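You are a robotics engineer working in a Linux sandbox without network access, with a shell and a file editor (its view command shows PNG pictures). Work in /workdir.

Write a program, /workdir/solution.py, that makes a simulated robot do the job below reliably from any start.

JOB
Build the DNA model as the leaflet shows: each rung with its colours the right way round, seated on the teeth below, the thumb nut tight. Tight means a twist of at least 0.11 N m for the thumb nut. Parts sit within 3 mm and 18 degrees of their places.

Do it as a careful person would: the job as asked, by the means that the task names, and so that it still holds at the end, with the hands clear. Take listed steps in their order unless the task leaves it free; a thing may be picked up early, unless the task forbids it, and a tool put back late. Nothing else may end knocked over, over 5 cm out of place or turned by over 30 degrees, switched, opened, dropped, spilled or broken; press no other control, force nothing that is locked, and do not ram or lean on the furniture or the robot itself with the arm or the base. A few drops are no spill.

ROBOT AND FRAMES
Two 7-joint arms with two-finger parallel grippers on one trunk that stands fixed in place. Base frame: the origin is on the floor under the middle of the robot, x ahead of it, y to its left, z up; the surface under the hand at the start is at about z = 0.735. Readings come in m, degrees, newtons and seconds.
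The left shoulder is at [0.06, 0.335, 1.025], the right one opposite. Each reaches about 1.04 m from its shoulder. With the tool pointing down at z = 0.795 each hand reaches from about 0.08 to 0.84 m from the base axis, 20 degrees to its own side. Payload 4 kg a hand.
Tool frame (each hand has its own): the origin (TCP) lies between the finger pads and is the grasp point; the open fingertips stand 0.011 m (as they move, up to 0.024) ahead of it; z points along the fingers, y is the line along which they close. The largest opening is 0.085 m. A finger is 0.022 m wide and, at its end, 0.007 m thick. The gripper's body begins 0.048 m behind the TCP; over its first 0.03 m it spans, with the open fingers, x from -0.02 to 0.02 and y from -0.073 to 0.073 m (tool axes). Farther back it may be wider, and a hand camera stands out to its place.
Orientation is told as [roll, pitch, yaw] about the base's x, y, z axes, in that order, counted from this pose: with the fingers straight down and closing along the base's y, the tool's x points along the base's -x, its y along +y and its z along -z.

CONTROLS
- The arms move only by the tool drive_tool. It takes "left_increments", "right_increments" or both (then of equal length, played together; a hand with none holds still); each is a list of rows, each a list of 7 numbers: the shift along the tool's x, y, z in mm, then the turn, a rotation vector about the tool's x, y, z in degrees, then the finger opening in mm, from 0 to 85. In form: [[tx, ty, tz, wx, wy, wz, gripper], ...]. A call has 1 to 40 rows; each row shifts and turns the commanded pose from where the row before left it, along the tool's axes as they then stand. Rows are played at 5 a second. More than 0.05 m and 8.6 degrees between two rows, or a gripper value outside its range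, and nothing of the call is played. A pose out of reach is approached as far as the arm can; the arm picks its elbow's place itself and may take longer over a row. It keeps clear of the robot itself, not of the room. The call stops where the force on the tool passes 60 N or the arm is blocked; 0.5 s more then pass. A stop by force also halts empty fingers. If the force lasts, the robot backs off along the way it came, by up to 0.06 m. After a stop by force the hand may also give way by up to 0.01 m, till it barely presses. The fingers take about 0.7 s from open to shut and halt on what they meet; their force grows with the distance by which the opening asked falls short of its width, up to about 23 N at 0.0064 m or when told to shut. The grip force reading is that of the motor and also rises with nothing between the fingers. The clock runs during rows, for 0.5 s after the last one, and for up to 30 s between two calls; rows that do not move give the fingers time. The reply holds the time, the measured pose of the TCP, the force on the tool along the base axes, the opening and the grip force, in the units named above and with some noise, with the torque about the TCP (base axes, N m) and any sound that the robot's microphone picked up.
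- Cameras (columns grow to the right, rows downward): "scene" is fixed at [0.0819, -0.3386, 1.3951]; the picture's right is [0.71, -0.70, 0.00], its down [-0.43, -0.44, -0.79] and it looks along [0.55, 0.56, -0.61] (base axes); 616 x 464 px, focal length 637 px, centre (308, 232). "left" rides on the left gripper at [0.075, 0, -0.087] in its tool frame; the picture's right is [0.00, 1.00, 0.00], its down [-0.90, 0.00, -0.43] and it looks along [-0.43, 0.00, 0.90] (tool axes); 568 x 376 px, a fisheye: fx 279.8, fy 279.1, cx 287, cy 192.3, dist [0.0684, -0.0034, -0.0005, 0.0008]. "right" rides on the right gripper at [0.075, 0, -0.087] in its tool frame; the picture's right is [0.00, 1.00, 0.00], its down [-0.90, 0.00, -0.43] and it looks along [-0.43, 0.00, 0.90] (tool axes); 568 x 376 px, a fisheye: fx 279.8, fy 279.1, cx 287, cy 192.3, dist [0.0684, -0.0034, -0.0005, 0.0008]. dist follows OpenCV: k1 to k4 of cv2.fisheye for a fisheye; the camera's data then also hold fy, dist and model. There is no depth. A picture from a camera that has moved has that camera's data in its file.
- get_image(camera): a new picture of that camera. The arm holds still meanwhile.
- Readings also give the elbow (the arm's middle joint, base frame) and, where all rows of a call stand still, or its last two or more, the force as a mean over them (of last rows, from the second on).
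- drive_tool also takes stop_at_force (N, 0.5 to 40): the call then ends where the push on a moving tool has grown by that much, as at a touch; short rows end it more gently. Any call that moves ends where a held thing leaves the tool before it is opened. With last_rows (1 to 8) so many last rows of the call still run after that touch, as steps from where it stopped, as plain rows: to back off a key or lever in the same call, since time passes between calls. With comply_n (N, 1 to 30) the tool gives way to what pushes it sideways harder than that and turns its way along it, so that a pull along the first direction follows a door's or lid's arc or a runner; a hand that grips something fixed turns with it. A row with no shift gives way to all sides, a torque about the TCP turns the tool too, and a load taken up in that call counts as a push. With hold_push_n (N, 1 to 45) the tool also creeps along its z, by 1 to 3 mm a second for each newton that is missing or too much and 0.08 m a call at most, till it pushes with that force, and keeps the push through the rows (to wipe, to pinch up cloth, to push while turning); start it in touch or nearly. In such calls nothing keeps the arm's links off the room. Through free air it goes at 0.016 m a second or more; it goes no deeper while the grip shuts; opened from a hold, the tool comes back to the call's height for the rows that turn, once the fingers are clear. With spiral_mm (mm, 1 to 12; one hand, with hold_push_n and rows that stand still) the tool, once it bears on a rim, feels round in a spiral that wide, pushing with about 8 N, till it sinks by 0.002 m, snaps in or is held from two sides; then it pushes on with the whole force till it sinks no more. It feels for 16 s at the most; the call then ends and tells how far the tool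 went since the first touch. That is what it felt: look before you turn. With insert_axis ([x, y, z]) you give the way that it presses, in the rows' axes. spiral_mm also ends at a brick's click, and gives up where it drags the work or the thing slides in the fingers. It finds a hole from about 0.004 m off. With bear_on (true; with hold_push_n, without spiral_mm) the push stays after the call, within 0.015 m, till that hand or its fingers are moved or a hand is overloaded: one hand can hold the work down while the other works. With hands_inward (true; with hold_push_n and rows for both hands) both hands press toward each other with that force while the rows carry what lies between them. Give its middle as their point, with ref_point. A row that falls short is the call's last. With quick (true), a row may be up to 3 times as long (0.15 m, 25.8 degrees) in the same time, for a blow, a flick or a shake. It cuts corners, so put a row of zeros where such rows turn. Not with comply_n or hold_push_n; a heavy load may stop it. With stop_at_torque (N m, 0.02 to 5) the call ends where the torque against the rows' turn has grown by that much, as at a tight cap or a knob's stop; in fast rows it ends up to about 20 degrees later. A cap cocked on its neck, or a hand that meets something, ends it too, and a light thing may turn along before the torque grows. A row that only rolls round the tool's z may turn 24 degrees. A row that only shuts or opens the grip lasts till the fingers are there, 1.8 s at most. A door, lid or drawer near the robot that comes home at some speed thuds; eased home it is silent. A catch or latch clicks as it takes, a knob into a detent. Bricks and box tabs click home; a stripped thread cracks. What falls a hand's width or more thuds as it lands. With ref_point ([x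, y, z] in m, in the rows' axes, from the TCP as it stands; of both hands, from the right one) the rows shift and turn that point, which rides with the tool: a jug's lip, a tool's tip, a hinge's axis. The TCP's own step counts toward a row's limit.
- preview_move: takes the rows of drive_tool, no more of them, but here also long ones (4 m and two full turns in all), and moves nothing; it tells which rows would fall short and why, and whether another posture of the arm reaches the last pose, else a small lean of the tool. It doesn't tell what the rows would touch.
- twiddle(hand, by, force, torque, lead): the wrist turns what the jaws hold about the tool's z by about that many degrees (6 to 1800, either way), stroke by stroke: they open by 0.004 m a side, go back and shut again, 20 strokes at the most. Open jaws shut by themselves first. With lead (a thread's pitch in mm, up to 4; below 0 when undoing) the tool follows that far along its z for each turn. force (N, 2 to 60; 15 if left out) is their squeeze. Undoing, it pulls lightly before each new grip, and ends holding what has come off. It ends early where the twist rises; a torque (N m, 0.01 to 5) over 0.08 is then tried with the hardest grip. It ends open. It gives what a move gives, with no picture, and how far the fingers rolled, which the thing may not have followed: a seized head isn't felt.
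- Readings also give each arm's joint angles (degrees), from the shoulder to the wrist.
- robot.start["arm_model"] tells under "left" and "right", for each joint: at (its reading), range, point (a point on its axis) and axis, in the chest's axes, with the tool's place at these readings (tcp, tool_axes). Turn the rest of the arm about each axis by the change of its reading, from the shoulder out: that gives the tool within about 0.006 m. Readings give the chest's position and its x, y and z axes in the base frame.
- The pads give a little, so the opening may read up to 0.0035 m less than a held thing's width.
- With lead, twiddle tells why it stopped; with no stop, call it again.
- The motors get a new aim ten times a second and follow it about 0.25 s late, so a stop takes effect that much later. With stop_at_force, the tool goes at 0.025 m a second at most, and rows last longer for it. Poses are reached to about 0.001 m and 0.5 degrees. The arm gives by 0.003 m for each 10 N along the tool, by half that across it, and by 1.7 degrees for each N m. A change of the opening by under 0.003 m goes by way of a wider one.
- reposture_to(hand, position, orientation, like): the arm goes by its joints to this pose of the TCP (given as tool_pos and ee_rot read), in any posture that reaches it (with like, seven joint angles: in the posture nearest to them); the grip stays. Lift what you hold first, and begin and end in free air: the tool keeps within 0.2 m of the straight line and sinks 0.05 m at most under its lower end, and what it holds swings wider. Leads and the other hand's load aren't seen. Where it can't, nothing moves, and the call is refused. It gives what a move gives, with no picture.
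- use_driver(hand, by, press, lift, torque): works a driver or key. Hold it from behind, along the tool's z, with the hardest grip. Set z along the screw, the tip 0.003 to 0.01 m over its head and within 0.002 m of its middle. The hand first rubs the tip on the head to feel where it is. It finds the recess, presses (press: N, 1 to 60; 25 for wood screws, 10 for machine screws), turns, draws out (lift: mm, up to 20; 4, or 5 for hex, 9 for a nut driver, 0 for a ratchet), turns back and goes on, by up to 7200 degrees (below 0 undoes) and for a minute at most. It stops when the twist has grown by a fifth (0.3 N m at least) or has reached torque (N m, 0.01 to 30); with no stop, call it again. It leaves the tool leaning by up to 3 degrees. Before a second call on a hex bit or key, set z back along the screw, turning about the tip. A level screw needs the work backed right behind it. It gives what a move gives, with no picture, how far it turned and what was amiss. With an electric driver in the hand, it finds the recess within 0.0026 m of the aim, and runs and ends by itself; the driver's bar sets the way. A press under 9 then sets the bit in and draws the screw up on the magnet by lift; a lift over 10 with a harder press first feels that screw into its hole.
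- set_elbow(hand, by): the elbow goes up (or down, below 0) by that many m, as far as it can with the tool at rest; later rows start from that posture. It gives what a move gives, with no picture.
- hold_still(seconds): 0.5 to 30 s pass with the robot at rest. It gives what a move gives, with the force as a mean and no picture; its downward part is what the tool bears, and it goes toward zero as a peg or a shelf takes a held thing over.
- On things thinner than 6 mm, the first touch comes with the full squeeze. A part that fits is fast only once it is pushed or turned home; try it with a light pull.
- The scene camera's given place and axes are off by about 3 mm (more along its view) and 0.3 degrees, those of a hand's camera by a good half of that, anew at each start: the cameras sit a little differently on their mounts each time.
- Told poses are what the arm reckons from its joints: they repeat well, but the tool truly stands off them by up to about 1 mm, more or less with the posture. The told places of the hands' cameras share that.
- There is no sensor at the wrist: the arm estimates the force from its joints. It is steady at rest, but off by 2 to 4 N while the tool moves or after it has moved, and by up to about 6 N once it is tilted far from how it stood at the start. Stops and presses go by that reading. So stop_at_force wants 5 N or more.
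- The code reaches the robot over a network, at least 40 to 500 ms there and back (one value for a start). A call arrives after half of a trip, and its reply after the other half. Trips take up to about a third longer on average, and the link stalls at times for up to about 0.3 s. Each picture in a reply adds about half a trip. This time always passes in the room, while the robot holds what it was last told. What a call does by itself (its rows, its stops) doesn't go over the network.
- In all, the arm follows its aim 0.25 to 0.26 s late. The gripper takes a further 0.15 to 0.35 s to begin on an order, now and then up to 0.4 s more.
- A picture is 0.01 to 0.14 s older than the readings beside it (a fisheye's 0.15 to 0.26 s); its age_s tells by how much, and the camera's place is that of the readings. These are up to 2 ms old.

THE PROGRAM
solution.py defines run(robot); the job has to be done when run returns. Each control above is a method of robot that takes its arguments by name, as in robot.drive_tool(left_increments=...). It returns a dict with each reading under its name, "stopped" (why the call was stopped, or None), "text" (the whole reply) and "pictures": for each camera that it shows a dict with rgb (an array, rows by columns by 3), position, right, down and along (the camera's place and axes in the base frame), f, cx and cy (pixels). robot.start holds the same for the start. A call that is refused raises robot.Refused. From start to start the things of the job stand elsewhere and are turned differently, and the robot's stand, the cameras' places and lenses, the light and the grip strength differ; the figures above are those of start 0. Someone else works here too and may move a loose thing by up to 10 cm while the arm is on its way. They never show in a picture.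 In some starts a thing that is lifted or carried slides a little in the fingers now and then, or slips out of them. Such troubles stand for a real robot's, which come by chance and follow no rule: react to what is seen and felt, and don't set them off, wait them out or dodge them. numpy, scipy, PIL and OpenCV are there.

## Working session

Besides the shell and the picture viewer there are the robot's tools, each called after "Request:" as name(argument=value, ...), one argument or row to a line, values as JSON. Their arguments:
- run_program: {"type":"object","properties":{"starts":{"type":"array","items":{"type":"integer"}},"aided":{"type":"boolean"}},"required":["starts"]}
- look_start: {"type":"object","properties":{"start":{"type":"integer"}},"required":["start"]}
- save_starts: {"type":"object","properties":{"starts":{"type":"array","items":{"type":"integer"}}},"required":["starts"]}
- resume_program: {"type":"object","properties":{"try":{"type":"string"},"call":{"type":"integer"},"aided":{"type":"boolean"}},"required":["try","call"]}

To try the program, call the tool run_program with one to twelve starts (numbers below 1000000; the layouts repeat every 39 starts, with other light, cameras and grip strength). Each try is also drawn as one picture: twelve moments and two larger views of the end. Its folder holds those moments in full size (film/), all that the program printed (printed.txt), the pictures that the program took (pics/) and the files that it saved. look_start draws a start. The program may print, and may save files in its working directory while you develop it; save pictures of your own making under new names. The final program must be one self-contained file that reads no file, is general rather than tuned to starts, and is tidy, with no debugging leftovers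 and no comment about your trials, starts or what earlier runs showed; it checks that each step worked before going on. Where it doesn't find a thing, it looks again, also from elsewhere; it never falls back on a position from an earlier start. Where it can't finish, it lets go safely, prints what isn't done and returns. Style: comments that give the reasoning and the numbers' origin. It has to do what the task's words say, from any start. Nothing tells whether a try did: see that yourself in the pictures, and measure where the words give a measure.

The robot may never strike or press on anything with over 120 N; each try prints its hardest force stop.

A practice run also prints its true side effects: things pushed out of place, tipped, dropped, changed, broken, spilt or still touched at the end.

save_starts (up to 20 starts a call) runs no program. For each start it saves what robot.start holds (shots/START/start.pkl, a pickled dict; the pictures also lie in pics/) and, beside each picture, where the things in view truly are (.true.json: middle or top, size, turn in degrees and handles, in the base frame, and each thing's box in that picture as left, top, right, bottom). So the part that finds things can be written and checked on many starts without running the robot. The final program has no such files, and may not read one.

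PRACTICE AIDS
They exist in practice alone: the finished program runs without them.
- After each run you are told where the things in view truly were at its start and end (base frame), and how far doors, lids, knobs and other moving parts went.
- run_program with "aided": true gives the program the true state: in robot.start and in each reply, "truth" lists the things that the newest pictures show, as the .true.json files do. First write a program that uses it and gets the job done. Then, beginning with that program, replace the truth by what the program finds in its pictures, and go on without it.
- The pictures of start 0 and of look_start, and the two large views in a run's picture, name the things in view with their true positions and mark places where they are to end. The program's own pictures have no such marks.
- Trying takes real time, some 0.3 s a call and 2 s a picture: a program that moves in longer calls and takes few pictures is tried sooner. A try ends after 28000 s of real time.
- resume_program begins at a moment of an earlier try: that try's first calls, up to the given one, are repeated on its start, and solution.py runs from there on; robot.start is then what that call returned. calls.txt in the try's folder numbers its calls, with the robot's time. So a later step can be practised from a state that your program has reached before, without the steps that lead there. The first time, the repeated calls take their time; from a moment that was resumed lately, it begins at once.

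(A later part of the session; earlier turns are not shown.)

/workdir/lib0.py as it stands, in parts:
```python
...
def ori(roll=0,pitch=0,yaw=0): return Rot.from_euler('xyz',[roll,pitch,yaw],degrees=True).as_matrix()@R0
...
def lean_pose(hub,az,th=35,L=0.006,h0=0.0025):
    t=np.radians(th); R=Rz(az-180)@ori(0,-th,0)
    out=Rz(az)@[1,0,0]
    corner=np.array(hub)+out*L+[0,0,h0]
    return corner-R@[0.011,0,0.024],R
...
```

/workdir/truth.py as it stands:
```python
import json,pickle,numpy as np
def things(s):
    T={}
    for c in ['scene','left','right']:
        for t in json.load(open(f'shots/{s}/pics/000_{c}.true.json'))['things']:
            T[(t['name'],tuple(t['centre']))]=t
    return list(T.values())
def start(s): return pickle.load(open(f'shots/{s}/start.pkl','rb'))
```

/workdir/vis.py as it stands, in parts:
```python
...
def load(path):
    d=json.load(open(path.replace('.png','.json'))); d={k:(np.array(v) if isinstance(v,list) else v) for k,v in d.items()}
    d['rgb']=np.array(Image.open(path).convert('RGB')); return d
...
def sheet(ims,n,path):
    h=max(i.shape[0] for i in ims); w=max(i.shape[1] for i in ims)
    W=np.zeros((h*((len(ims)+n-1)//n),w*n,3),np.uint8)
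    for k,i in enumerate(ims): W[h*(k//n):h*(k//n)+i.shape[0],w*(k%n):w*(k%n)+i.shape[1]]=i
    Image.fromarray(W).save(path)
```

```bash
cd /workdir && cat > ds.py <<'E'
import pickle,glob,numpy as np
from vis import *
def looks(run):
    out=[]
    for f in sorted(glob.glob(f'runs/{run}/look*.pkl')):
        r=pickle.load(open(f,'rb')); c=list(r['pictures'])[0]; d=r['pictures'][c]
        d={k:(np.array(v) if isinstance(v,list) else v) for k,v in d.items()}
        d['tag']=f.split('/')[-1][4:-4]; d['truth']=r.get('truth'); d['state']=r['state']; d['hand']=c
        out.append(d)
    return out
E
python -c "
from ds import *
L=looks('009_start1')
print(L[0].keys())
sheet([d['rgb'] for d in L[:12]],3,'v/a.png')
sheet([d['rgb'] for d in L[12:]],3,'v/b.png')
print(L[5]['truth'])
"
```

```text
dict_keys(['position', 'right', 'down', 'along', 'f', 'cx', 'cy', 'fy', 'dist', 'model', 'age_s', 'rgb', 'tag', 'truth', 'state', 'hand'])
[{'name': 'helix stand', 'centre': [0.65, 0.141, 0.842], 'size': [0.13, 0.13, 0.214], 'yaw': 176.0, 'tilt': 0, 'foot_top_z': [0.735, 0.949]}, {'name': 'green and red rung', 'centre': [0.441, 0.454, 0.745], 'size': [0.103, 0.022, 0.019], 'yaw': 78.0, 'tilt': 0, 'foot_top_z': [0.735, 0.754]}, {'name': 'blue and yellow rung', 'centre': [0.667, 0.45, 0.756], 'size': [0.103, 0.022, 0.019], 'yaw': 18.0, 'tilt': 24, 'foot_top_z': [0.73, 0.782]}, {'name': 'green and red rung', 'centre': [0.575, -0.028, 0.761], 'size': [0.103, 0.022, 0.019], 'yaw': -90.0, 'tilt': 0, 'foot_top_z': [0.751, 0.77]}, {'name': 'blue and yellow rung', 'centre': [0.49, 0.308, 0.761], 'size': [0.103, 0.022, 0.019], 'yaw': -90.0, 'tilt': 0, 'foot_top_z': [0.751, 0.77]}, {'name': 'blue and yellow rung', 'centre': [0.66, 0.308, 0.761], 'size': [0.103, 0.022, 0.019], 'yaw': -90.0, 'tilt':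 0, 'foot_top_z': [0.751, 0.77]}, {'name': 'green and red rung', 'centre': [0.575, -0.152, 0.761], 'size': [0.103, 0.022, 0.019], 'yaw': -90.0, 'tilt': 0, 'foot_top_z': [0.751, 0.77]}, {'name': 'blue and yellow rung', 'centre': [0.518, 0.454, 0.753], 'size': [0.103, 0.022, 0.019], 'yaw': -81.0, 'tilt': 0, 'foot_top_z': [0.743, 0.762]}, {'name': 'green and red rung', 'centre': [0.412, 0.0, 0.745], 'size': [0.103, 0.022, 0.019], 'yaw': 117.0, 'tilt': 0, 'foot_top_z': [0.735, 0.754]}, {'name': 'green and red rung', 'centre': [0.66, -0.028, 0.761], 'size': [0.103, 0.022, 0.019], 'yaw': -90.0, 'tilt': 0, 'foot_top_z': [0.751, 0.77]}, {'name': 'blue and yellow rung', 'centre': [0.575, 0.308, 0.761], 'size': [0.103, 0.022, 0.019], 'yaw': -90.0, 'tilt': 0, 'foot_top_z': [0.751, 0.77]}, {'name': 'green and red rung', 'centre': [0.467, -0.217, 0.746], 'size': [0.103, 0.022, 0.019], 'yaw': 135.0, 'tilt': 9, 'foot_top_z': [0.733, 0.76]}, {'name': 'thumb nut', 'centre': [0.647, -0.123, 0.75], 'size': [0.03, 0.03, 0.014], 'yaw': 12.0, 'tilt': 0, 'foot_top_z': [0.743, 0.757]}, {'name': 'folded blue t-shirt', 'centre': [0.575, -0.417, 0.766], 'size': [0.215, 0.244, 0.021], 'yaw': -89.0, 'tilt': 0, 'foot_top_z': [0.754, 0.778]}, {'name': 'rung board', 'centre': [0.575, 0.37, 0.747], 'size': [0.23, 0.23, 0.025], 'yaw': -90.0, 'tilt': 0, 'foot_top_z': [0.735, 0.76]}, {'name': 'folded green t-shirt', 'centre': [0.578, -0.413, 0.745], 'size': [0.215, 0.244, 0.021], 'yaw': -91.0, 'tilt': 0, 'foot_top_z': [0.733, 0.757]}]
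```

View /workdir/v/a.png

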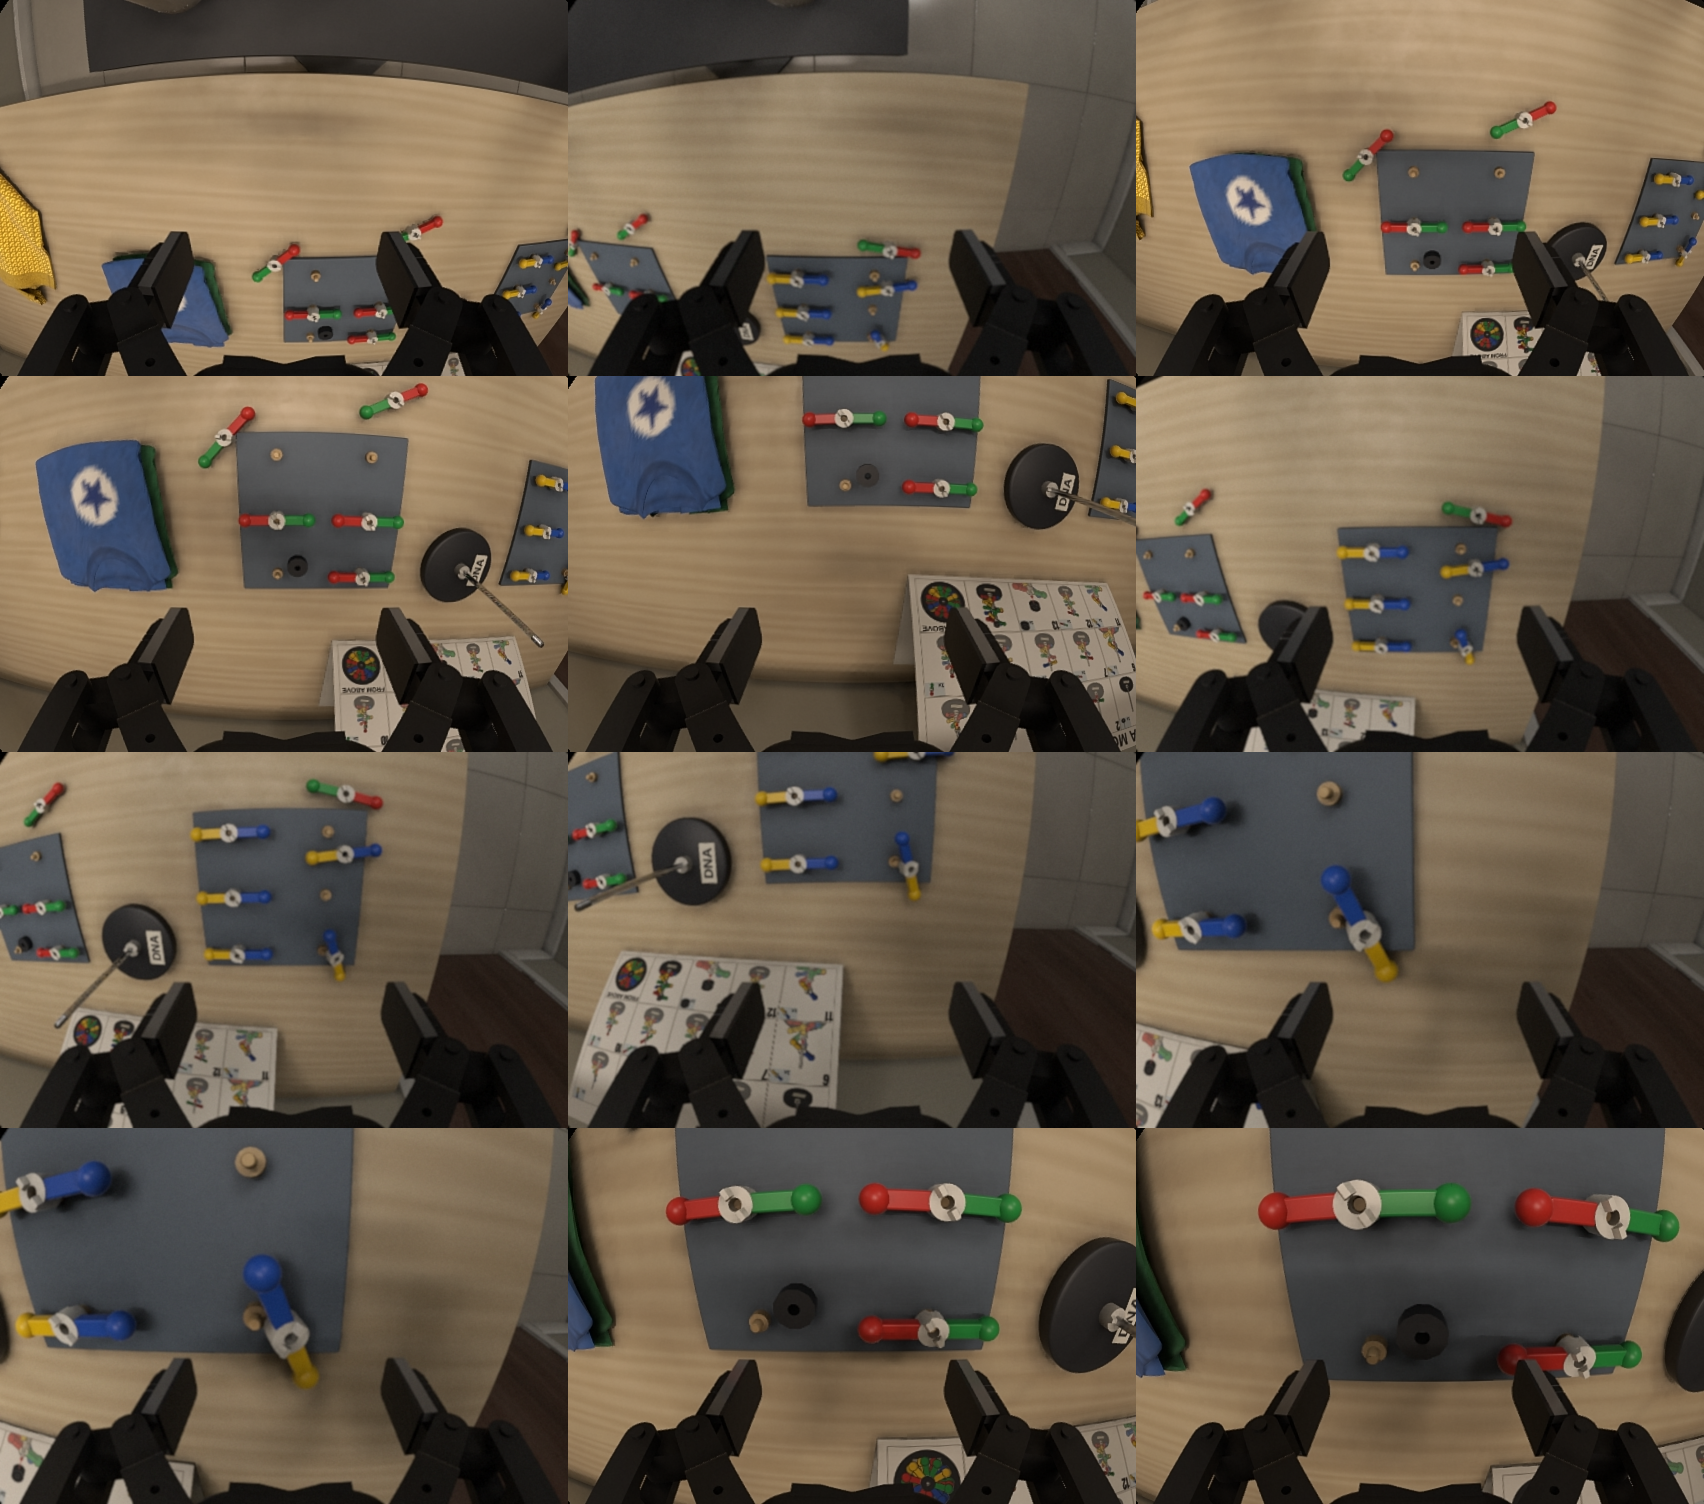

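View /workdir/v/b.png

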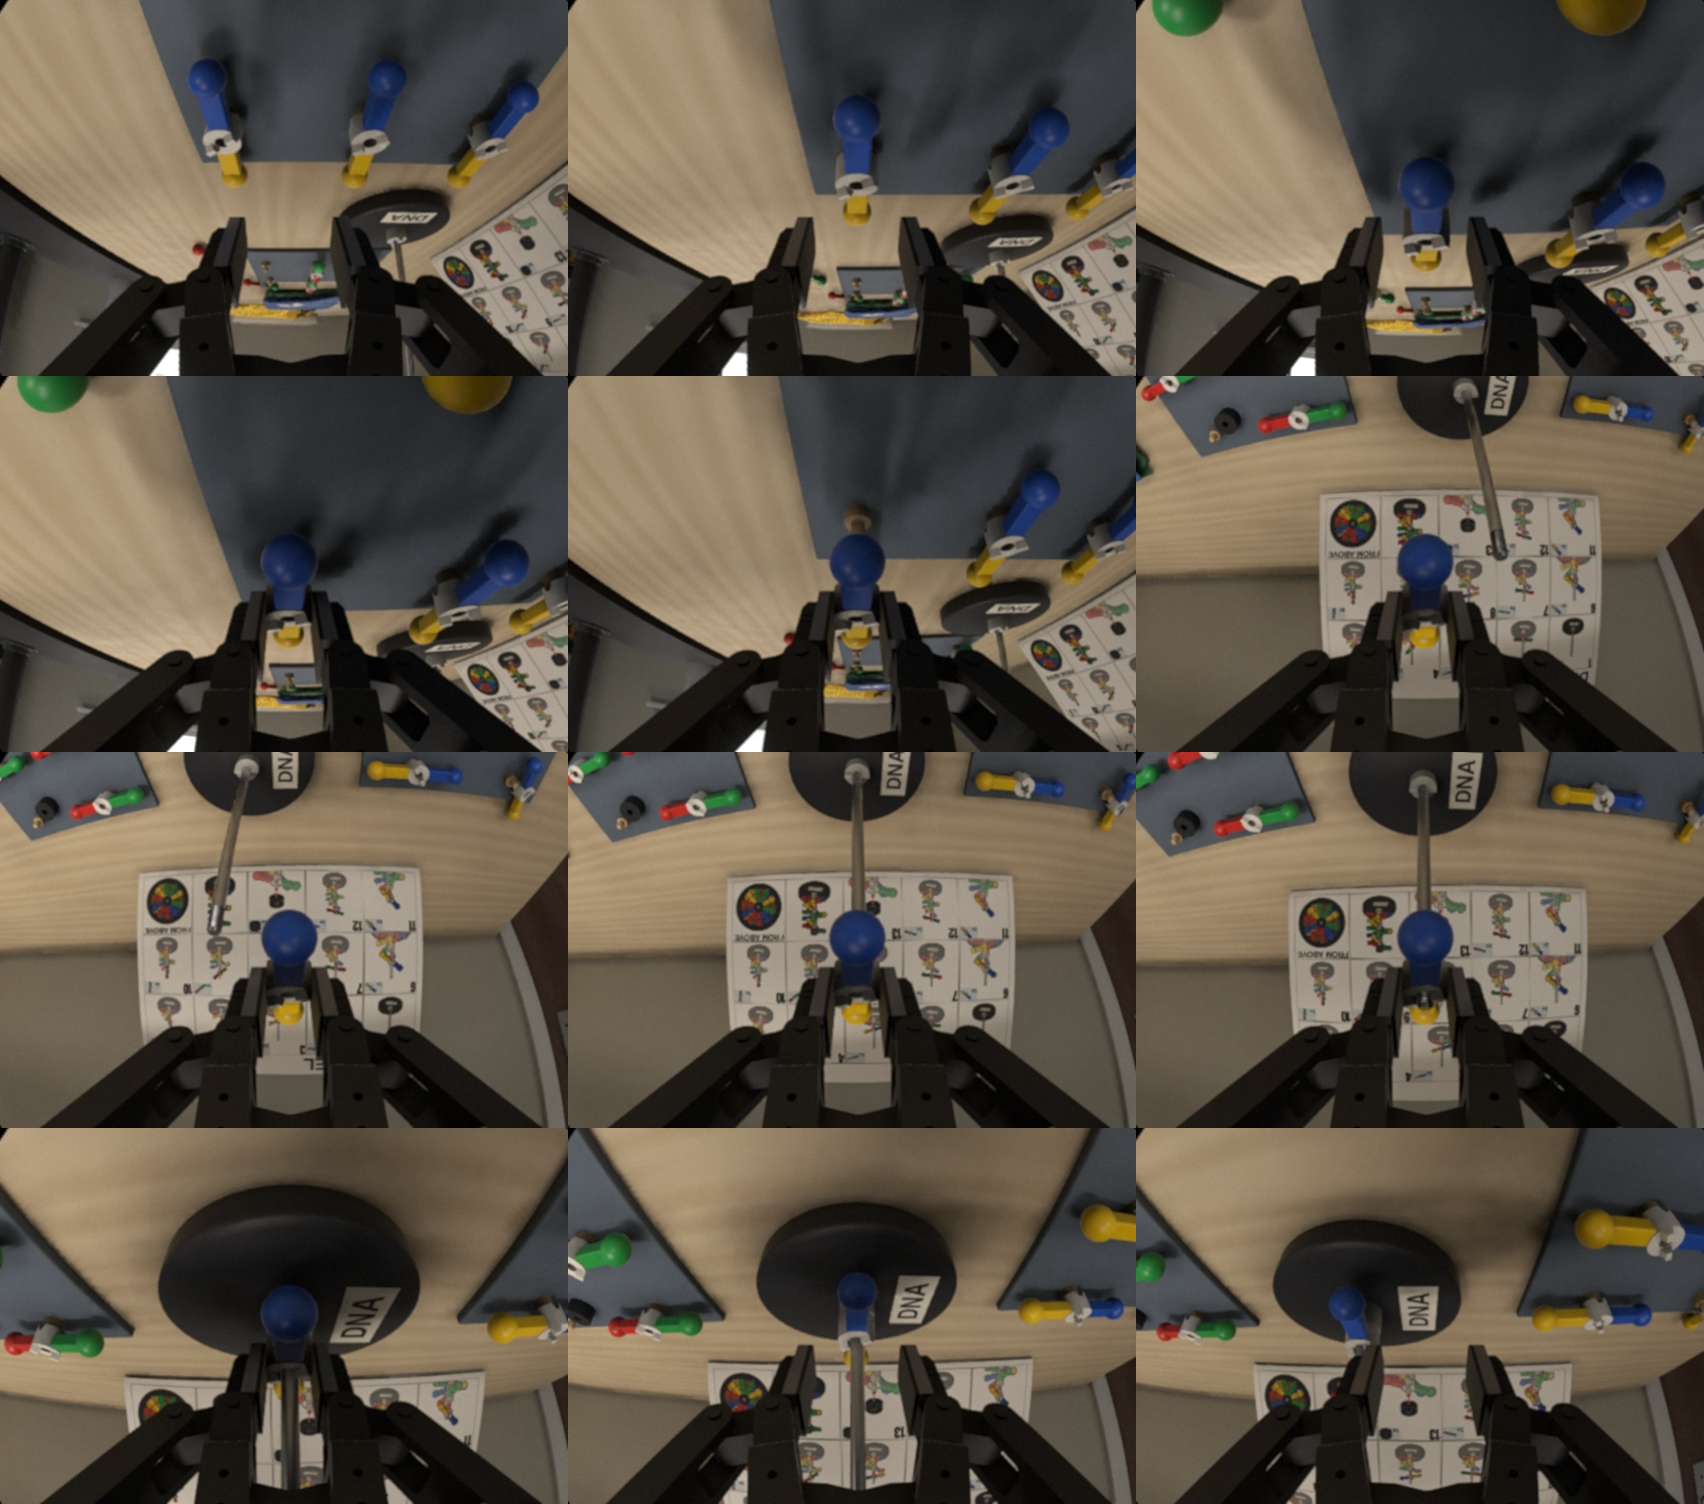

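```bash
cd /workdir && cat leaf.py && python -c "
from truth import *
for s in range(0,39,1):
    T=things(s); l=[t for t in T if 'leaf' in t['name'] or 'instr' in t['name']]
    n=sum('green and red' in t['name'] for t in T), sum('blue and yellow' in t['name'] for t in T)
    print(s,n,[(t['name'],t['centre'],t['size'],t['yaw']) for t in l][:1])
" | head -50
```

```text
from vis import *
f=sorted(glob.glob('runs/005_start0/pics/*left.png'))[1:11]
D=[load(p) for p in f]
o=np.array([0.89,0.452,0.737]); u=np.array([-0.14,-0.99,0]); v=np.array([0.1454,-0.021,0.263]); v/=np.linalg.norm(v)
n=np.cross(u,v)
res=0.0002
out=np.zeros((int(0.3/res),int(0.43/res),3),np.uint8); best=np.full(out.shape[:2],9.)
a,b=np.meshgrid(np.arange(out.shape[1])*res,np.arange(out.shape[0])*res)
rows=[]
for j,vv in enumerate((0.215,0.135,0.053)):
    for i in range(5):
        c=o+u*(0.048+0.0825*i)+v*vv
        sc=[np.linalg.norm(c-d['position'])+ (1 if project(d,c+v*0.03)[1]>235 and not 200<project(d,c)[0]<370 else 0)+(1 if project(d,c-v*0.04)[1]<0 else 0) for d in D]
        d=D[int(np.argmin(sc))]
        w=warp(d,c-u*0.043+v*0.043,u,-v,0.086,0.086,0.00022).astype(float)
        rows.append(np.clip(w*1.5,0,255).astype(np.uint8))
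sheet(rows,5,'v/a.png')
0 (6, 5) []
1 (6, 5) []
2 (6, 5) []
3 (6, 5) []
4 (6, 5) [('helix leaflet', [0.902, 0.191, 0.868], [0.42, 0.193, 0.265], -88.0)]
5 (6, 5) []
6 (6, 5) []
7 (6, 5) []
8 (6, 5) []
9 (6, 5) []
10 (6, 5) []
11 (6, 5) []
12 (6, 5) []
13 (6, 5) []
14 (6, 5) []
15 (6, 5) []
16 (6, 5) []
17 (6, 5) []
18 (6, 5) []
19 (6, 5) [('helix leaflet', [0.829, 0.297, 0.868], [0.42, 0.193, 0.265], -96.0)]
20 (6, 5) []
21 (6, 5) []
22 (6, 5) []
23 (6, 5) []
24 (6, 5) []
25 (6, 5) []
26 (6, 5) []
27 (6, 5) []
28 (6, 5) []
29 (6, 5) []
30 (6, 5) []
31 (6, 5) []
32 (6, 5) []
33 (6, 5) []
34 (6, 5) []
35 (6, 5) []
36 (6, 5) []
37 (6, 5) []
38 (6, 5) []
```

```bash
cd /workdir && python -c "
from ds import *
ims=[]
for s in (1,2,5,12,22,26):
    L=looks(f'009_start{s}')
    for d in L:
        if d['tag'].endswith('over'):
            ims.append(cv2.resize(np.clip(d['rgb'][60:260,90:480]*1.5,0,255).astype(np.uint8),None,fx=2,fy=2,interpolation=cv2.INTER_CUBIC))
sheet(ims,2,'v/a.png')
"
```

```text
(no output)
```

View /workdir/v/a.png

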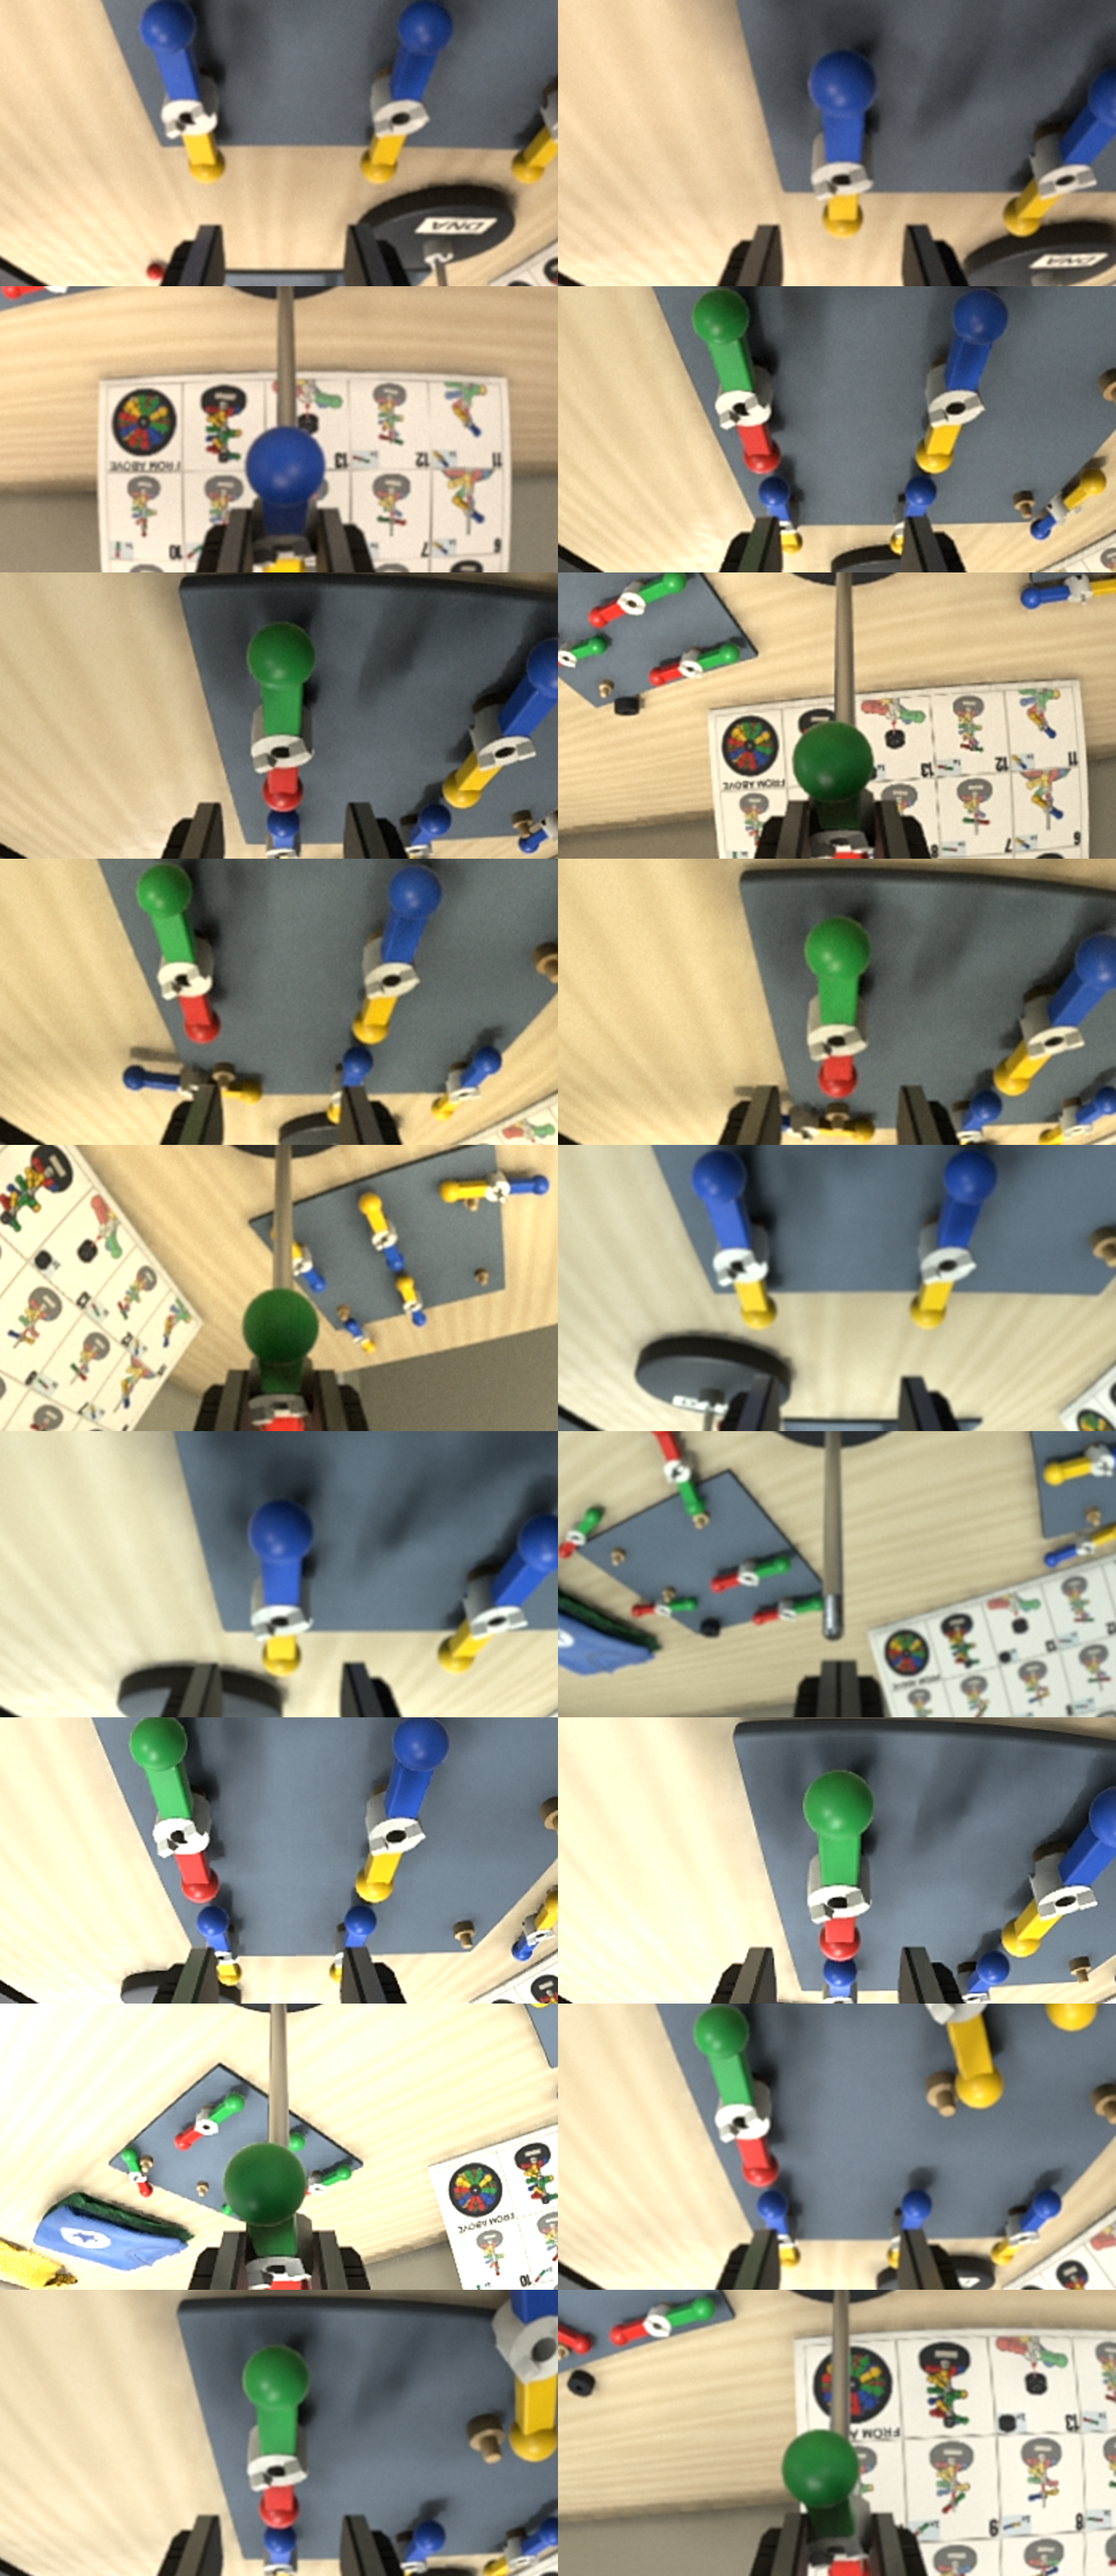

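```bash
cd /workdir && python -c "
from truth import *
np.set_printoptions(precision=4,suppress=True)
for s in (0,7):
  S=start(s); m=S['arm_model']
  for h in ('left','right'):
    print(h, type(m[h]), list(m[h]) if isinstance(m[h],dict) else '')
    for k,v in m[h].items():
        if isinstance(v,list) and isinstance(v[0],dict):
            for j in v: print('  ',j)
        else: print('  ',k,v)
    if s: break
  print(S['chest position'],S['chest axes'])
for s in range(0,39,4): print(start(s)['chest position'],start(s)['chest axes'][0],start(s)['left_tool_pos'],start(s)['right_tool_pos'])
"; grep -h -i "posture\|elbow" runs/00[4-8]*/log.txt runs/00[4-8]*/printed.txt 2>/dev/null | cut -c1-400 | head -8
```

```text
left <class 'dict'> ['at', 'range', 'point', 'axis', 'slides', 'tcp', 'tool_axes']
   at [-4.52, 28.02, -36.33, 79.05, 16.61, 78.13, 148.05]
   range [[-175.0, 175.0], [-126.0, 126.0], [-175.0, 175.0], [2.0, 145.0], [-175.0, 175.0], [-117.0, 117.0], [-175.0, 175.0]]
   point [[0.06, 0.33, -0.1284], [0.0596, 0.3354, 0.0], [0.1576, 0.3495, 0.1857], [0.2532, 0.3519, 0.3732], [0.4235, 0.2386, 0.3325], [0.5114, 0.1836, 0.3109], [0.5117, 0.1835, 0.1434]]
   axis [[0.0, 0.0, -1.0], [-0.0788, 0.9969, 0.0], [0.4683, 0.037, 0.8828], [0.4578, 0.8444, -0.2783], [0.8309, -0.5177, -0.204], [0.5291, 0.8485, 0.0016], [0.0023, 0.0005, -1.0]]
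   slides [False, False, False, False, False, False, False]
   tcp [0.512, 0.1836, 0.0014]
   tool_axes [[-1.0, -0.0001, -0.0023], [-0.0001, 1.0, 0.0005], [0.0023, 0.0005, -1.0]]
right <class 'dict'> ['at', 'range', 'point', 'axis', 'slides', 'tcp', 'tool_axes']
   at [0.19, 31.92, -35.03, 79.24, 18.38, 74.56, 144.13]
   range [[-175.0, 175.0], [-126.0, 126.0], [-175.0, 175.0], [2.0, 145.0], [-175.0, 175.0], [-117.0, 117.0], [-175.0, 175.0]]
   point [[0.06, -0.33, -0.1284], [0.06, -0.3354, 0.0], [0.1713, -0.3414, 0.1786], [0.2794, -0.3358, 0.3591], [0.4388, -0.2125, 0.3054], [0.5213, -0.1523, 0.2771], [0.5211, -0.1523, 0.1096]]
   axis [[0.0, 0.0, 1.0], [-0.0034, 1.0, 0.0], [-0.5288, -0.0018, -0.8488], [-0.4899, 0.8172, 0.3035], [-0.7796, -0.5665, 0.2669], [-0.5879, 0.8089, -0.0005], [0.0002, 0.0007, 1.0]]
   slides [False, False, False, False, False, False, False]
   tcp [0.5211, -0.1524, -0.0324]
   tool_axes [[-1.0, -0.0025, 0.0002], [-0.0025, 1.0, -0.0007], [-0.0002, -0.0007, -1.0]]
[-0.0003, -0.0, 1.0247] [[1.0, 0.0004, 0.0], [-0.0004, 1.0, 0.0], [0.0, 0.0, 1.0]]
left <class 'dict'> ['at', 'range', 'point', 'axis', 'slides', 'tcp', 'tool_axes']
   at [8.82, 16.65, -24.22, 79.88, 6.74, 84.9, 147.26]
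   range [[-175.0, 175.0], [-126.0, 126.0], [-175.0, 175.0], [2.0, 145.0], [-175.0, 175.0], [-117.0, 117.0], [-175.0, 175.0]]
   point [[0.06, 0.33, -0.1284], [0.0608, 0.3353, 0.0], [0.1214, 0.3324, 0.2016], [0.1776, 0.3178, 0.4039], [0.3488, 0.2001, 0.3861], [0.4375, 0.1429, 0.3767], [0.4373, 0.1427, 0.2092]]
   axis [[0.0, 0.0, -1.0], [0.1534, 0.9882, 0.0], [0.2831, -0.0439, 0.9581], [0.5282, 0.8409, -0.1175], [0.8378, -0.5387, -0.0889], [0.5408, 0.8411, -0.0006], [-0.0004, -0.0005, -1.0]]
   slides [False, False, False, False, False, False, False]
   tcp [0.4372, 0.1426, 0.0672]
   tool_axes [[-1.0, 0.0, 0.0004], [0.0, 1.0, -0.0005], [-0.0004, -0.0005, -1.0]]
[0.0001, -0.0001, 1.0246] [[1.0, 0.0, 0.0], [0.0, 1.0, 0.0], [0.0, 0.0, 1.0]]
[-0.0003, -0.0, 1.0247] [1.0, 0.0004, 0.0] [0.5119, 0.1837, 1.0261] [0.5209, -0.1521, 0.9926]
[0.0001, 0.0001, 1.0248] [1.0, 0.0, 0.0] [0.5214, 0.1542, 0.9932] [0.4284, -0.1668, 1.0613]
[0.0, -0.0002, 1.0245] [1.0, 0.0004, 0.0] [0.5125, 0.1812, 1.0423] [0.4267, -0.1716, 1.0664]
[-0.0, -0.0002, 1.0249] [1.0, 0.0004, 0.0] [0.5138, 0.1772, 0.9889] [0.5018, -0.2086, 1.012]
[0.0002, -0.0, 1.0248] [1.0, 0.0, 0.0] [0.4269, 0.1714, 1.0752] [0.4347, -0.1495, 1.066]
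[0.0001, -0.0, 1.0249] [1.0, 0.0004, 0.0] [0.5328, 0.1098, 1.0247] [0.5171, -0.3603, 1.0023]
[0.0, 0.0, 1.0249] [1.0, 0.0004, 0.0] [0.4878, 0.2391, 0.9975] [0.4815, -0.2522, 1.0172]
[-0.0, 0.0001, 1.0248] [1.0, 0.0004, 0.0] [0.509, 0.1895, 0.9945] [0.4982, -0.2173, 1.0456]
[0.0001, 0.0001, 1.0248] [1.0, 0.0004, 0.0] [0.4484, 0.1001, 1.0907] [0.4194, -0.1902, 1.0878]
[-0.0, -0.0, 1.0249] [1.0, 0.0004, 0.0] [0.5144, 0.1758, 1.023] [0.5147, -0.3208, 0.9956]
left_elbow: [0.3981, 0.431, 1.2539]
right_elbow: [0.4439, -0.271, 1.1868]
{'stopped': None, 'text': 'right hand would fall short: row 1, 2 (row 1: joint 6, 7 at its end (1 is at the shoulder); short by 0.002 m and 19.0 degrees; another posture of the arm reaches the last pose)', 'right hand would fall short': 'row 1, 2 (row 1: joint 6, 7 at its end (1 is at the shoulder); short by 0.002 m and 19.0 degrees; another posture of the arm reaches the last pose)', 'pictures': 
left_elbow: [0.0892, 0.5301, 1.3939]
right_elbow: [0.3509, -0.057, 1.159]
left_elbow: [0.0892, 0.5301, 1.3939]
right_elbow: [0.2349, -0.0711, 1.3061]
left_elbow: [0.0892, 0.5301, 1.3939]
```

```bash
cd /workdir && python -c "
from ds import *
from lib0 import *
np.set_printoptions(precision=3,suppress=True,linewidth=200)
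for s in (1,5,22):
  for d in looks(f'009_start{s}'):
    h=d['hand']; st=d['state']; p=np.array(st[h+'_tool_pos']); R=ori(*st[h+'_ee_rot']); sg=1 if h=='left' else -1
    if any(k in d['tag'] for k in('shut','held','_in','built','around','odd')): continue
    S=np.array([0.06,0.335*sg,1.025]); W=p-R[:,2]*0.3095; E=np.array(st[h+'_elbow'])
    a=(W-S)/np.linalg.norm(W-S); up=np.array([0,0,1.])-a*a[2]; up/=np.linalg.norm(up); o=np.cross(up,a)*sg
    f=(W-E)/np.linalg.norm(W-E); ax=np.cross(f,R[:,2]); q6=np.degrees(np.arccos(f@R[:,2]))
    q7=np.degrees(np.arctan2(ax@R[:,0],ax@R[:,1]))
    print(d['tag'],p,st[h+'_ee_rot'],'D %.3f sw %.0f'%(np.linalg.norm(W-S),np.degrees(np.arctan2((E-S)@o,(E-S)@up))),st[h+'_joint angles'],'%.0f %.0f'%(q6,q7),'%.3f %.3f'%(np.linalg.norm(E-S),np.linalg.norm(E-W)))
"
```

```text
001_right_cal [ 0.25 -0.2   1.  ] [0.1, -0.4, 0.0] D 0.366 sw -12 [-18.1, -10.0, -43.3, 121.6, -7.4, 65.5, 158.3] 65 23 0.421 0.314
002_left_cal [0.25  0.401 1.   ] [0.0, -0.2, 0.1] D 0.347 sw 43 [-110.2, 31.6, -121.8, 124.4, 27.4, 75.1, 156.6] 76 -25 0.418 0.315
003_right_survey [ 0.421 -0.14   1.03 ] [0.0, 0.0, 0.1] D 0.516 sw 19 [-5.6, 20.6, -46.2, 91.2, 15.3, 74.8, 137.3] 75 44 0.420 0.314
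004_right_survey [ 0.55 -0.14  1.03] [0.0, 0.1, 0.1] D 0.614 sw 28 [0.1, 36.4, -41.4, 66.6, 23.1, 84.9, 142.5] 85 39 0.420 0.315
005_right_survey [ 0.679 -0.14   1.03 ] [-0.3, -0.1, -0.3] D 0.721 sw 34 [11.2, 56.7, -35.1, 22.3, 30.1, 104.4, 155.5] 105 25 0.421 0.314
006_left_survey [0.42  0.379 1.029] [-0.1, 0.3, 0.0] D 0.481 sw 40 [-62.8, 30.3, -83.4, 98.0, 30.4, 80.1, 154.5] 81 -27 0.418 0.314
007_left_survey [0.55  0.379 1.031] [0.0, 0.0, -0.1] D 0.585 sw 48 [-39.9, 42.0, -69.8, 74.0, 38.9, 89.1, 155.5] 90 -26 0.419 0.314
008_left_survey [0.679 0.38  1.031] [0.0, -0.3, -0.2] D 0.695 sw 53 [-19.5, 55.1, -60.2, 36.9, 46.9, 101.9, 167.4] 103 -13 0.420 0.314
013_left_hover [0.529 0.319 0.839] [-0.1, -35.0, -90.0] D 0.501 sw 21 [-36.4, 47.5, -27.6, 94.3, -17.1, 52.9, -63.0] 53 115 0.418 0.315
014_left_hover [0.49  0.318 0.809] [-0.1, -35.0, -90.0] D 0.461 sw 22 [-39.3, 48.1, -28.1, 102.7, -17.9, 45.7, -58.4] 45 120 0.418 0.315
018_left_tip [0.636 0.102 0.995] [0.2, -35.2, -4.2] D 0.507 sw 36 [-7.3, 38.5, -59.3, 93.1, 71.4, 53.5, 106.3] 54 -74 0.420 0.315
019_left_tip [0.642 0.18  0.996] [-0.2, -35.0, -4.2] D 0.484 sw 37 [-21.2, 37.0, -63.5, 97.8, 70.0, 48.1, 113.5] 49 -67 0.420 0.314
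020_left_over [0.639 0.141 0.985] [-0.1, -34.8, -4.1] D 0.491 sw 37 [-13.6, 38.1, -60.4, 96.6, 71.9, 49.8, 108.1] 51 -72 0.420 0.315
022_left_seat [0.64  0.142 0.795] [0.2, -35.4, -4.2] D 0.440 sw 36 [-4.9, 54.7, -45.0, 107.3, 109.3, 42.8, 71.7] 44 -108 0.420 0.314
001_right_cal [ 0.25 -0.2   1.  ] [0.1, -0.4, 0.0] D 0.366 sw 32 [-56.7, 24.1, -114.0, 121.3, 23.6, 70.4, 112.6] 71 69 0.419 0.314
002_left_cal [0.251 0.401 1.   ] [0.0, -0.3, 0.1] D 0.348 sw 43 [-110.1, 31.5, -121.9, 124.3, 27.5, 75.1, 156.5] 76 -25 0.418 0.314
003_right_survey [ 0.421 -0.14   1.03 ] [0.0, 0.3, 0.1] D 0.518 sw 41 [-18.7, 33.1, -75.8, 90.5, 32.0, 82.0, 120.6] 83 60 0.420 0.315
004_right_survey [ 0.549 -0.141  1.03 ] [-0.1, -0.1, -0.2] D 0.613 sw 48 [-8.3, 44.7, -66.5, 66.7, 40.3, 91.4, 130.6] 92 50 0.420 0.314
005_right_survey [ 0.68  -0.141  1.031] [-0.1, -0.1, -0.3] D 0.722 sw 55 [8.6, 59.5, -56.8, 21.9, 49.1, 107.1, 152.0] 108 29 0.422 0.315
006_left_survey [0.42  0.379 1.03 ] [0.0, 0.1, 0.0] D 0.480 sw 39 [-63.0, 30.1, -83.5, 98.2, 30.3, 79.8, 154.4] 80 -27 0.419 0.314
007_left_survey [0.55  0.38  1.031] [0.0, -0.1, 0.0] D 0.584 sw 47 [-40.1, 41.8, -69.9, 74.3, 38.9, 88.8, 155.4] 90 -25 0.418 0.314
008_left_survey [0.68 0.38 1.03] [0.0, -0.1, 0.0] D 0.697 sw 53 [-19.1, 55.5, -59.9, 36.1, 46.9, 102.3, 167.6] 103 -13 0.419 0.314
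013_left_hover [0.58  0.394 0.839] [0.2, -34.9, -90.0] D 0.574 sw 20 [-37.1, 53.5, -23.1, 77.3, -15.5, 65.3, -61.1] 65 118 0.418 0.315
014_left_hover [0.54  0.393 0.81 ] [0.4, -35.0, -89.9] D 0.534 sw 19 [-40.2, 52.9, -23.3, 86.8, -16.1, 58.0, -56.5] 58 122 0.418 0.315
018_left_tip [0.672 0.063 0.996] [-0.2, -35.0, 62.2] D 0.716 sw 33 [32.2, 62.1, -32.3, 27.4, 62.4, 103.8, 76.8] 105 -104 0.423 0.314
019_left_tip [0.601 0.102 0.995] [-0.2, -34.9, 62.3] D 0.641 sw 31 [24.2, 49.2, -37.6, 59.2, 58.5, 96.8, 60.5] 98 -120 0.422 0.314
020_left_over [0.637 0.082 0.985] [-0.2, -34.9, 62.4] D 0.677 sw 31 [27.4, 55.3, -35.3, 46.7, 60.3, 98.9, 66.2] 100 -114 0.422 0.314
022_left_seat [0.637 0.083 0.796] [-0.2, -34.7, 62.0] D 0.640 sw 32 [25.8, 66.9, -33.3, 59.7, 64.7, 82.4, 50.5] 83 -130 0.423 0.314
001_right_cal [ 0.25 -0.2   1.  ] [0.0, -0.4, -0.1] D 0.367 sw -11 [-16.0, -9.6, -42.0, 121.5, -6.9, 65.5, 157.3] 65 24 0.421 0.315
002_left_cal [0.25 0.4  1.  ] [0.0, -0.4, 0.1] D 0.346 sw 44 [-110.1, 31.8, -122.1, 124.6, 27.6, 75.1, 156.1] 76 -25 0.419 0.314
003_right_survey [ 0.42 -0.14  1.03] [0.0, 0.3, 0.0] D 0.518 sw 18 [-4.4, 20.2, -44.4, 91.0, 14.3, 74.9, 138.0] 75 43 0.420 0.315
004_right_survey [ 0.551 -0.141  1.03 ] [-0.2, 0.1, 0.0] D 0.615 sw 26 [0.9, 36.0, -39.6, 66.6, 22.3, 84.7, 143.0] 85 38 0.420 0.315
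005_right_survey [ 0.679 -0.14   1.031] [0.2, -0.3, 0.0] D 0.720 sw 34 [10.7, 55.9, -34.2, 23.9, 28.6, 103.2, 155.7] 104 25 0.421 0.315
006_left_survey [0.42  0.379 1.03 ] [0.0, 0.1, 0.0] D 0.481 sw 40 [-63.1, 30.2, -83.7, 98.1, 30.4, 79.9, 154.4] 81 -27 0.419 0.315
007_left_survey [0.549 0.381 1.03 ] [-0.1, 0.2, 0.0] D 0.584 sw 48 [-40.0, 42.2, -69.9, 74.0, 38.9, 89.2, 155.5] 90 -25 0.419 0.314
008_left_survey [0.68  0.38  1.031] [-0.1, 0.1, 0.0] D 0.698 sw 54 [-19.0, 55.6, -60.0, 35.7, 47.0, 102.7, 167.8] 104 -13 0.419 0.315
013_left_hover [0.53  0.443 0.84 ] [0.2, -34.9, -90.2] D 0.554 sw 18 [-43.9, 51.2, -21.9, 82.1, -15.0, 66.4, -54.5] 66 124 0.418 0.315
014_left_hover [0.488 0.443 0.809] [0.2, -35.0, -90.2] D 0.516 sw 18 [-47.2, 51.2, -21.7, 90.8, -15.1, 59.7, -49.6] 59 129 0.417 0.314
018_left_tip [0.386 0.12  0.996] [-0.1, -35.2, -44.2] D 0.312 sw -2 [-0.6, -3.9, -21.8, 132.2, -39.1, 23.0, -124.9] 22 52 0.420 0.314
019_left_tip [0.443 0.177 0.995] [-0.2, -34.6, -43.7] D 0.343 sw 1 [-6.4, 2.0, -13.3, 126.6, -42.7, 29.7, -109.3] 29 69 0.420 0.314
020_left_over [0.415 0.148 0.985] [0.2, -35.2, -43.8] D 0.317 sw 0 [-2.7, 0.0, -16.9, 131.2, -44.8, 23.6, -112.8] 23 65 0.421 0.315
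022_left_seat [0.415 0.148 0.801] [-0.2, -34.7, -44.4] D 0.240 sw 17 [-5.0, 38.4, -25.8, 145.2, -175.1, 30.7, 28.1] 31 -150 0.420 0.314
```

```bash
cd /workdir && cat > kin.py <<'E'
import numpy as np
from lib0 import *
def posture(h,p,R,sw):
    sg=1 if h=='left' else -1
    S=np.array([0.06,0.335*sg,1.025]); W=p-R[:,2]*0.3095; D=np.linalg.norm(W-S); a=(W-S)/D
    up=np.array([0,0,1.])-a*a[2]; up/=np.linalg.norm(up); o=np.cross(up,a)*sg
    c=np.clip((0.42**2+D*D-0.3145**2)/(2*0.42*D),-1,1); t=np.radians(sw)
    E=S+0.42*(c*a+np.sqrt(1-c*c)*(up*np.cos(t)+o*np.sin(t)))
    f=(W-E)/np.linalg.norm(W-E); ax=np.cross(f,R[:,2])
    return D,np.degrees(np.arccos(f@R[:,2])),np.degrees(np.arctan2(-sg*ax@R[:,0],-ax@R[:,1]))*-1
def okplace(h,S,az,k,sws=(0,20,40,60)):
    for sw in sws:
        Q=[]
        for z,dy in((0.967,0.03),(0.967,-0.03),(0.957,0),(0.86,0),(0.767+0.016*k,0)):
            if z<0.767+0.016*k: continue
            p,R=lean_pose([S[0],S[1],z],az); Q.append(posture(h,p+R[:,1]*dy,R,sw))
        Q=np.array(Q); q7=np.unwrap(Q[:,2],period=360)
        if Q[:,0].min()>0.28 and Q[:,0].max()<0.72 and Q[:,1].max()<114 and Q[:,1].min()>18 and abs(q7).max()<172: return True
    return False
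if __name__=='__main__':
    print(posture('left',np.array([0.529,0.319,0.839]),ori(0,-35,-90),21),posture('right',np.array([0.421,-0.14,1.03]),ori(),19))
    from truth import *
    for s in range(39):
        st=[t for t in things(s) if t['name']=='helix stand']
        if not st: print(s,'?'); continue
        S=st[0]['centre']; o={}
        for h in('left','right'):
            o[h]=''.join('.abB'[okplace(h,S,st[0]['yaw']+34.3*k,k)+2*okplace(h,S,st[0]['yaw']+34.3*k+180,k)] for k in range(11))
        print(s,S[:2],o['left'],o['right'],'NONE' if any(a==b=='.' for a,b in zip(*o.values())) else '')
E
python kin.py
```

```text
(np.float64(0.5006099254980972), np.float64(52.18237517180851), np.float64(64.33150633057123)) (np.float64(0.5169683259156214), np.float64(75.26453348223562), np.float64(-135.75874073655524))
0 [0.588, 0.179] bbBaaaaBbbb bbb..aaa..b 
1 [0.65, 0.141] aaabbbbbaaa aaa...bb... 
2 [0.573, 0.144] bbBBaaaaBbb bbbb..aaaa. 
3 [0.629, 0.106] aaBbbbbbaaa aaaa.bbbb.a 
4 [0.486, 0.159] BBBBbbBBBaa aaaabbbbb.a 
5 [0.642, 0.092] baaaaabbbbb bb.aaaa.bbb 
6 [0.621, 0.093] aabbbbbBaaa aaa..bbbb.a 
7 [0.511, 0.156] BbbbBBaaaBB a.bbbbbaaaa 
8 [0.679, 0.137] bbbaaaaabbb .bb...aa... 
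9 [0.626, 0.148] BbbbbBaaaaa a..bbb..aaa 
10 [0.545, 0.196] aaBBbbbBBBa .aaa..bbbb. 
11 [0.39, 0.145] bbBBBaaBBBB bBaaaaBbbbb 
12 [0.426, 0.134] aBBBBbBBBBB BbbbbBaaaaB 
13 [0.521, 0.079] BbbbbBBaaaB aaBbbbbbaaa 
14 [0.39, 0.137] aaBBBbbBBBa BbbbbBaaaaB 
15 [0.503, 0.146] BBbbBBBaaaB aa.bbbbbaaa 
16 [0.507, 0.207] BBaaBBBbbBB bb.aaaa.bbb 
17 [0.683, 0.093] b.aaaa.bbbb bb..aaa...b 
18 [0.68, 0.15] .aaaa.bbbbb b..aaa...bb 
19 [0.421, 0.201] bBBBaaBBBbb aaaa.bbbb.a 
20 [0.721, 0.036] bbb..aaaa.b ..bbb..aaa. 
21 [0.478, 0.251] bbBBBaaBBBB .aaaa.bbbb. 
22 [0.422, 0.141] aaBBBbbBBBB Bbbbbbaaaaa 
23 [0.726, 0.238] aaaa.bbbb.a ........... NONE
24 [0.545, 0.141] bbbBBaaaBBb .bbbb.aaaaa 
25 [0.442, 0.084] BBB.BBBBbbB bbbBaaaaBbb 
26 [0.627, 0.132] aaabbbbbaaa aaaa..bbb.. 
27 [0.636, 0.033] aa.bbbbbaaa aaaa.bbbb.a 
28 [0.537, 0.098] bBBaaaBBbbb bbb.aaaaabb 
29 [0.658, 0.148] aaabbbbbaaa aaa..bbb... 
30 [0.573, 0.193] BBaaaBBbbbB bb.aaaa..bb 
31 [0.686, 0.139] bbbb.aaaaab ..bbb...aa. 
32 [0.682, 0.079] aaaaabbbbb. ..aaaa..bbb 
33 [0.551, 0.037] bbbBaaaaaBb abbbbbaaaaa 
34 [0.681, 0.087] aaaabbbbb.a ..aaa..bbb. 
35 [0.507, 0.15] BBaaaBBbbbB bb.aaaaabbb 
36 [0.71, 0.072] bb..aaaa.bb .bb...aaa.. NONE
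37 [0.601, 0.14] aaaaBbbbbBa .aaaa..bbb. 
38 [0.568, 0.085] bbbbBaaaaBb abbbbbaaaaa 
```

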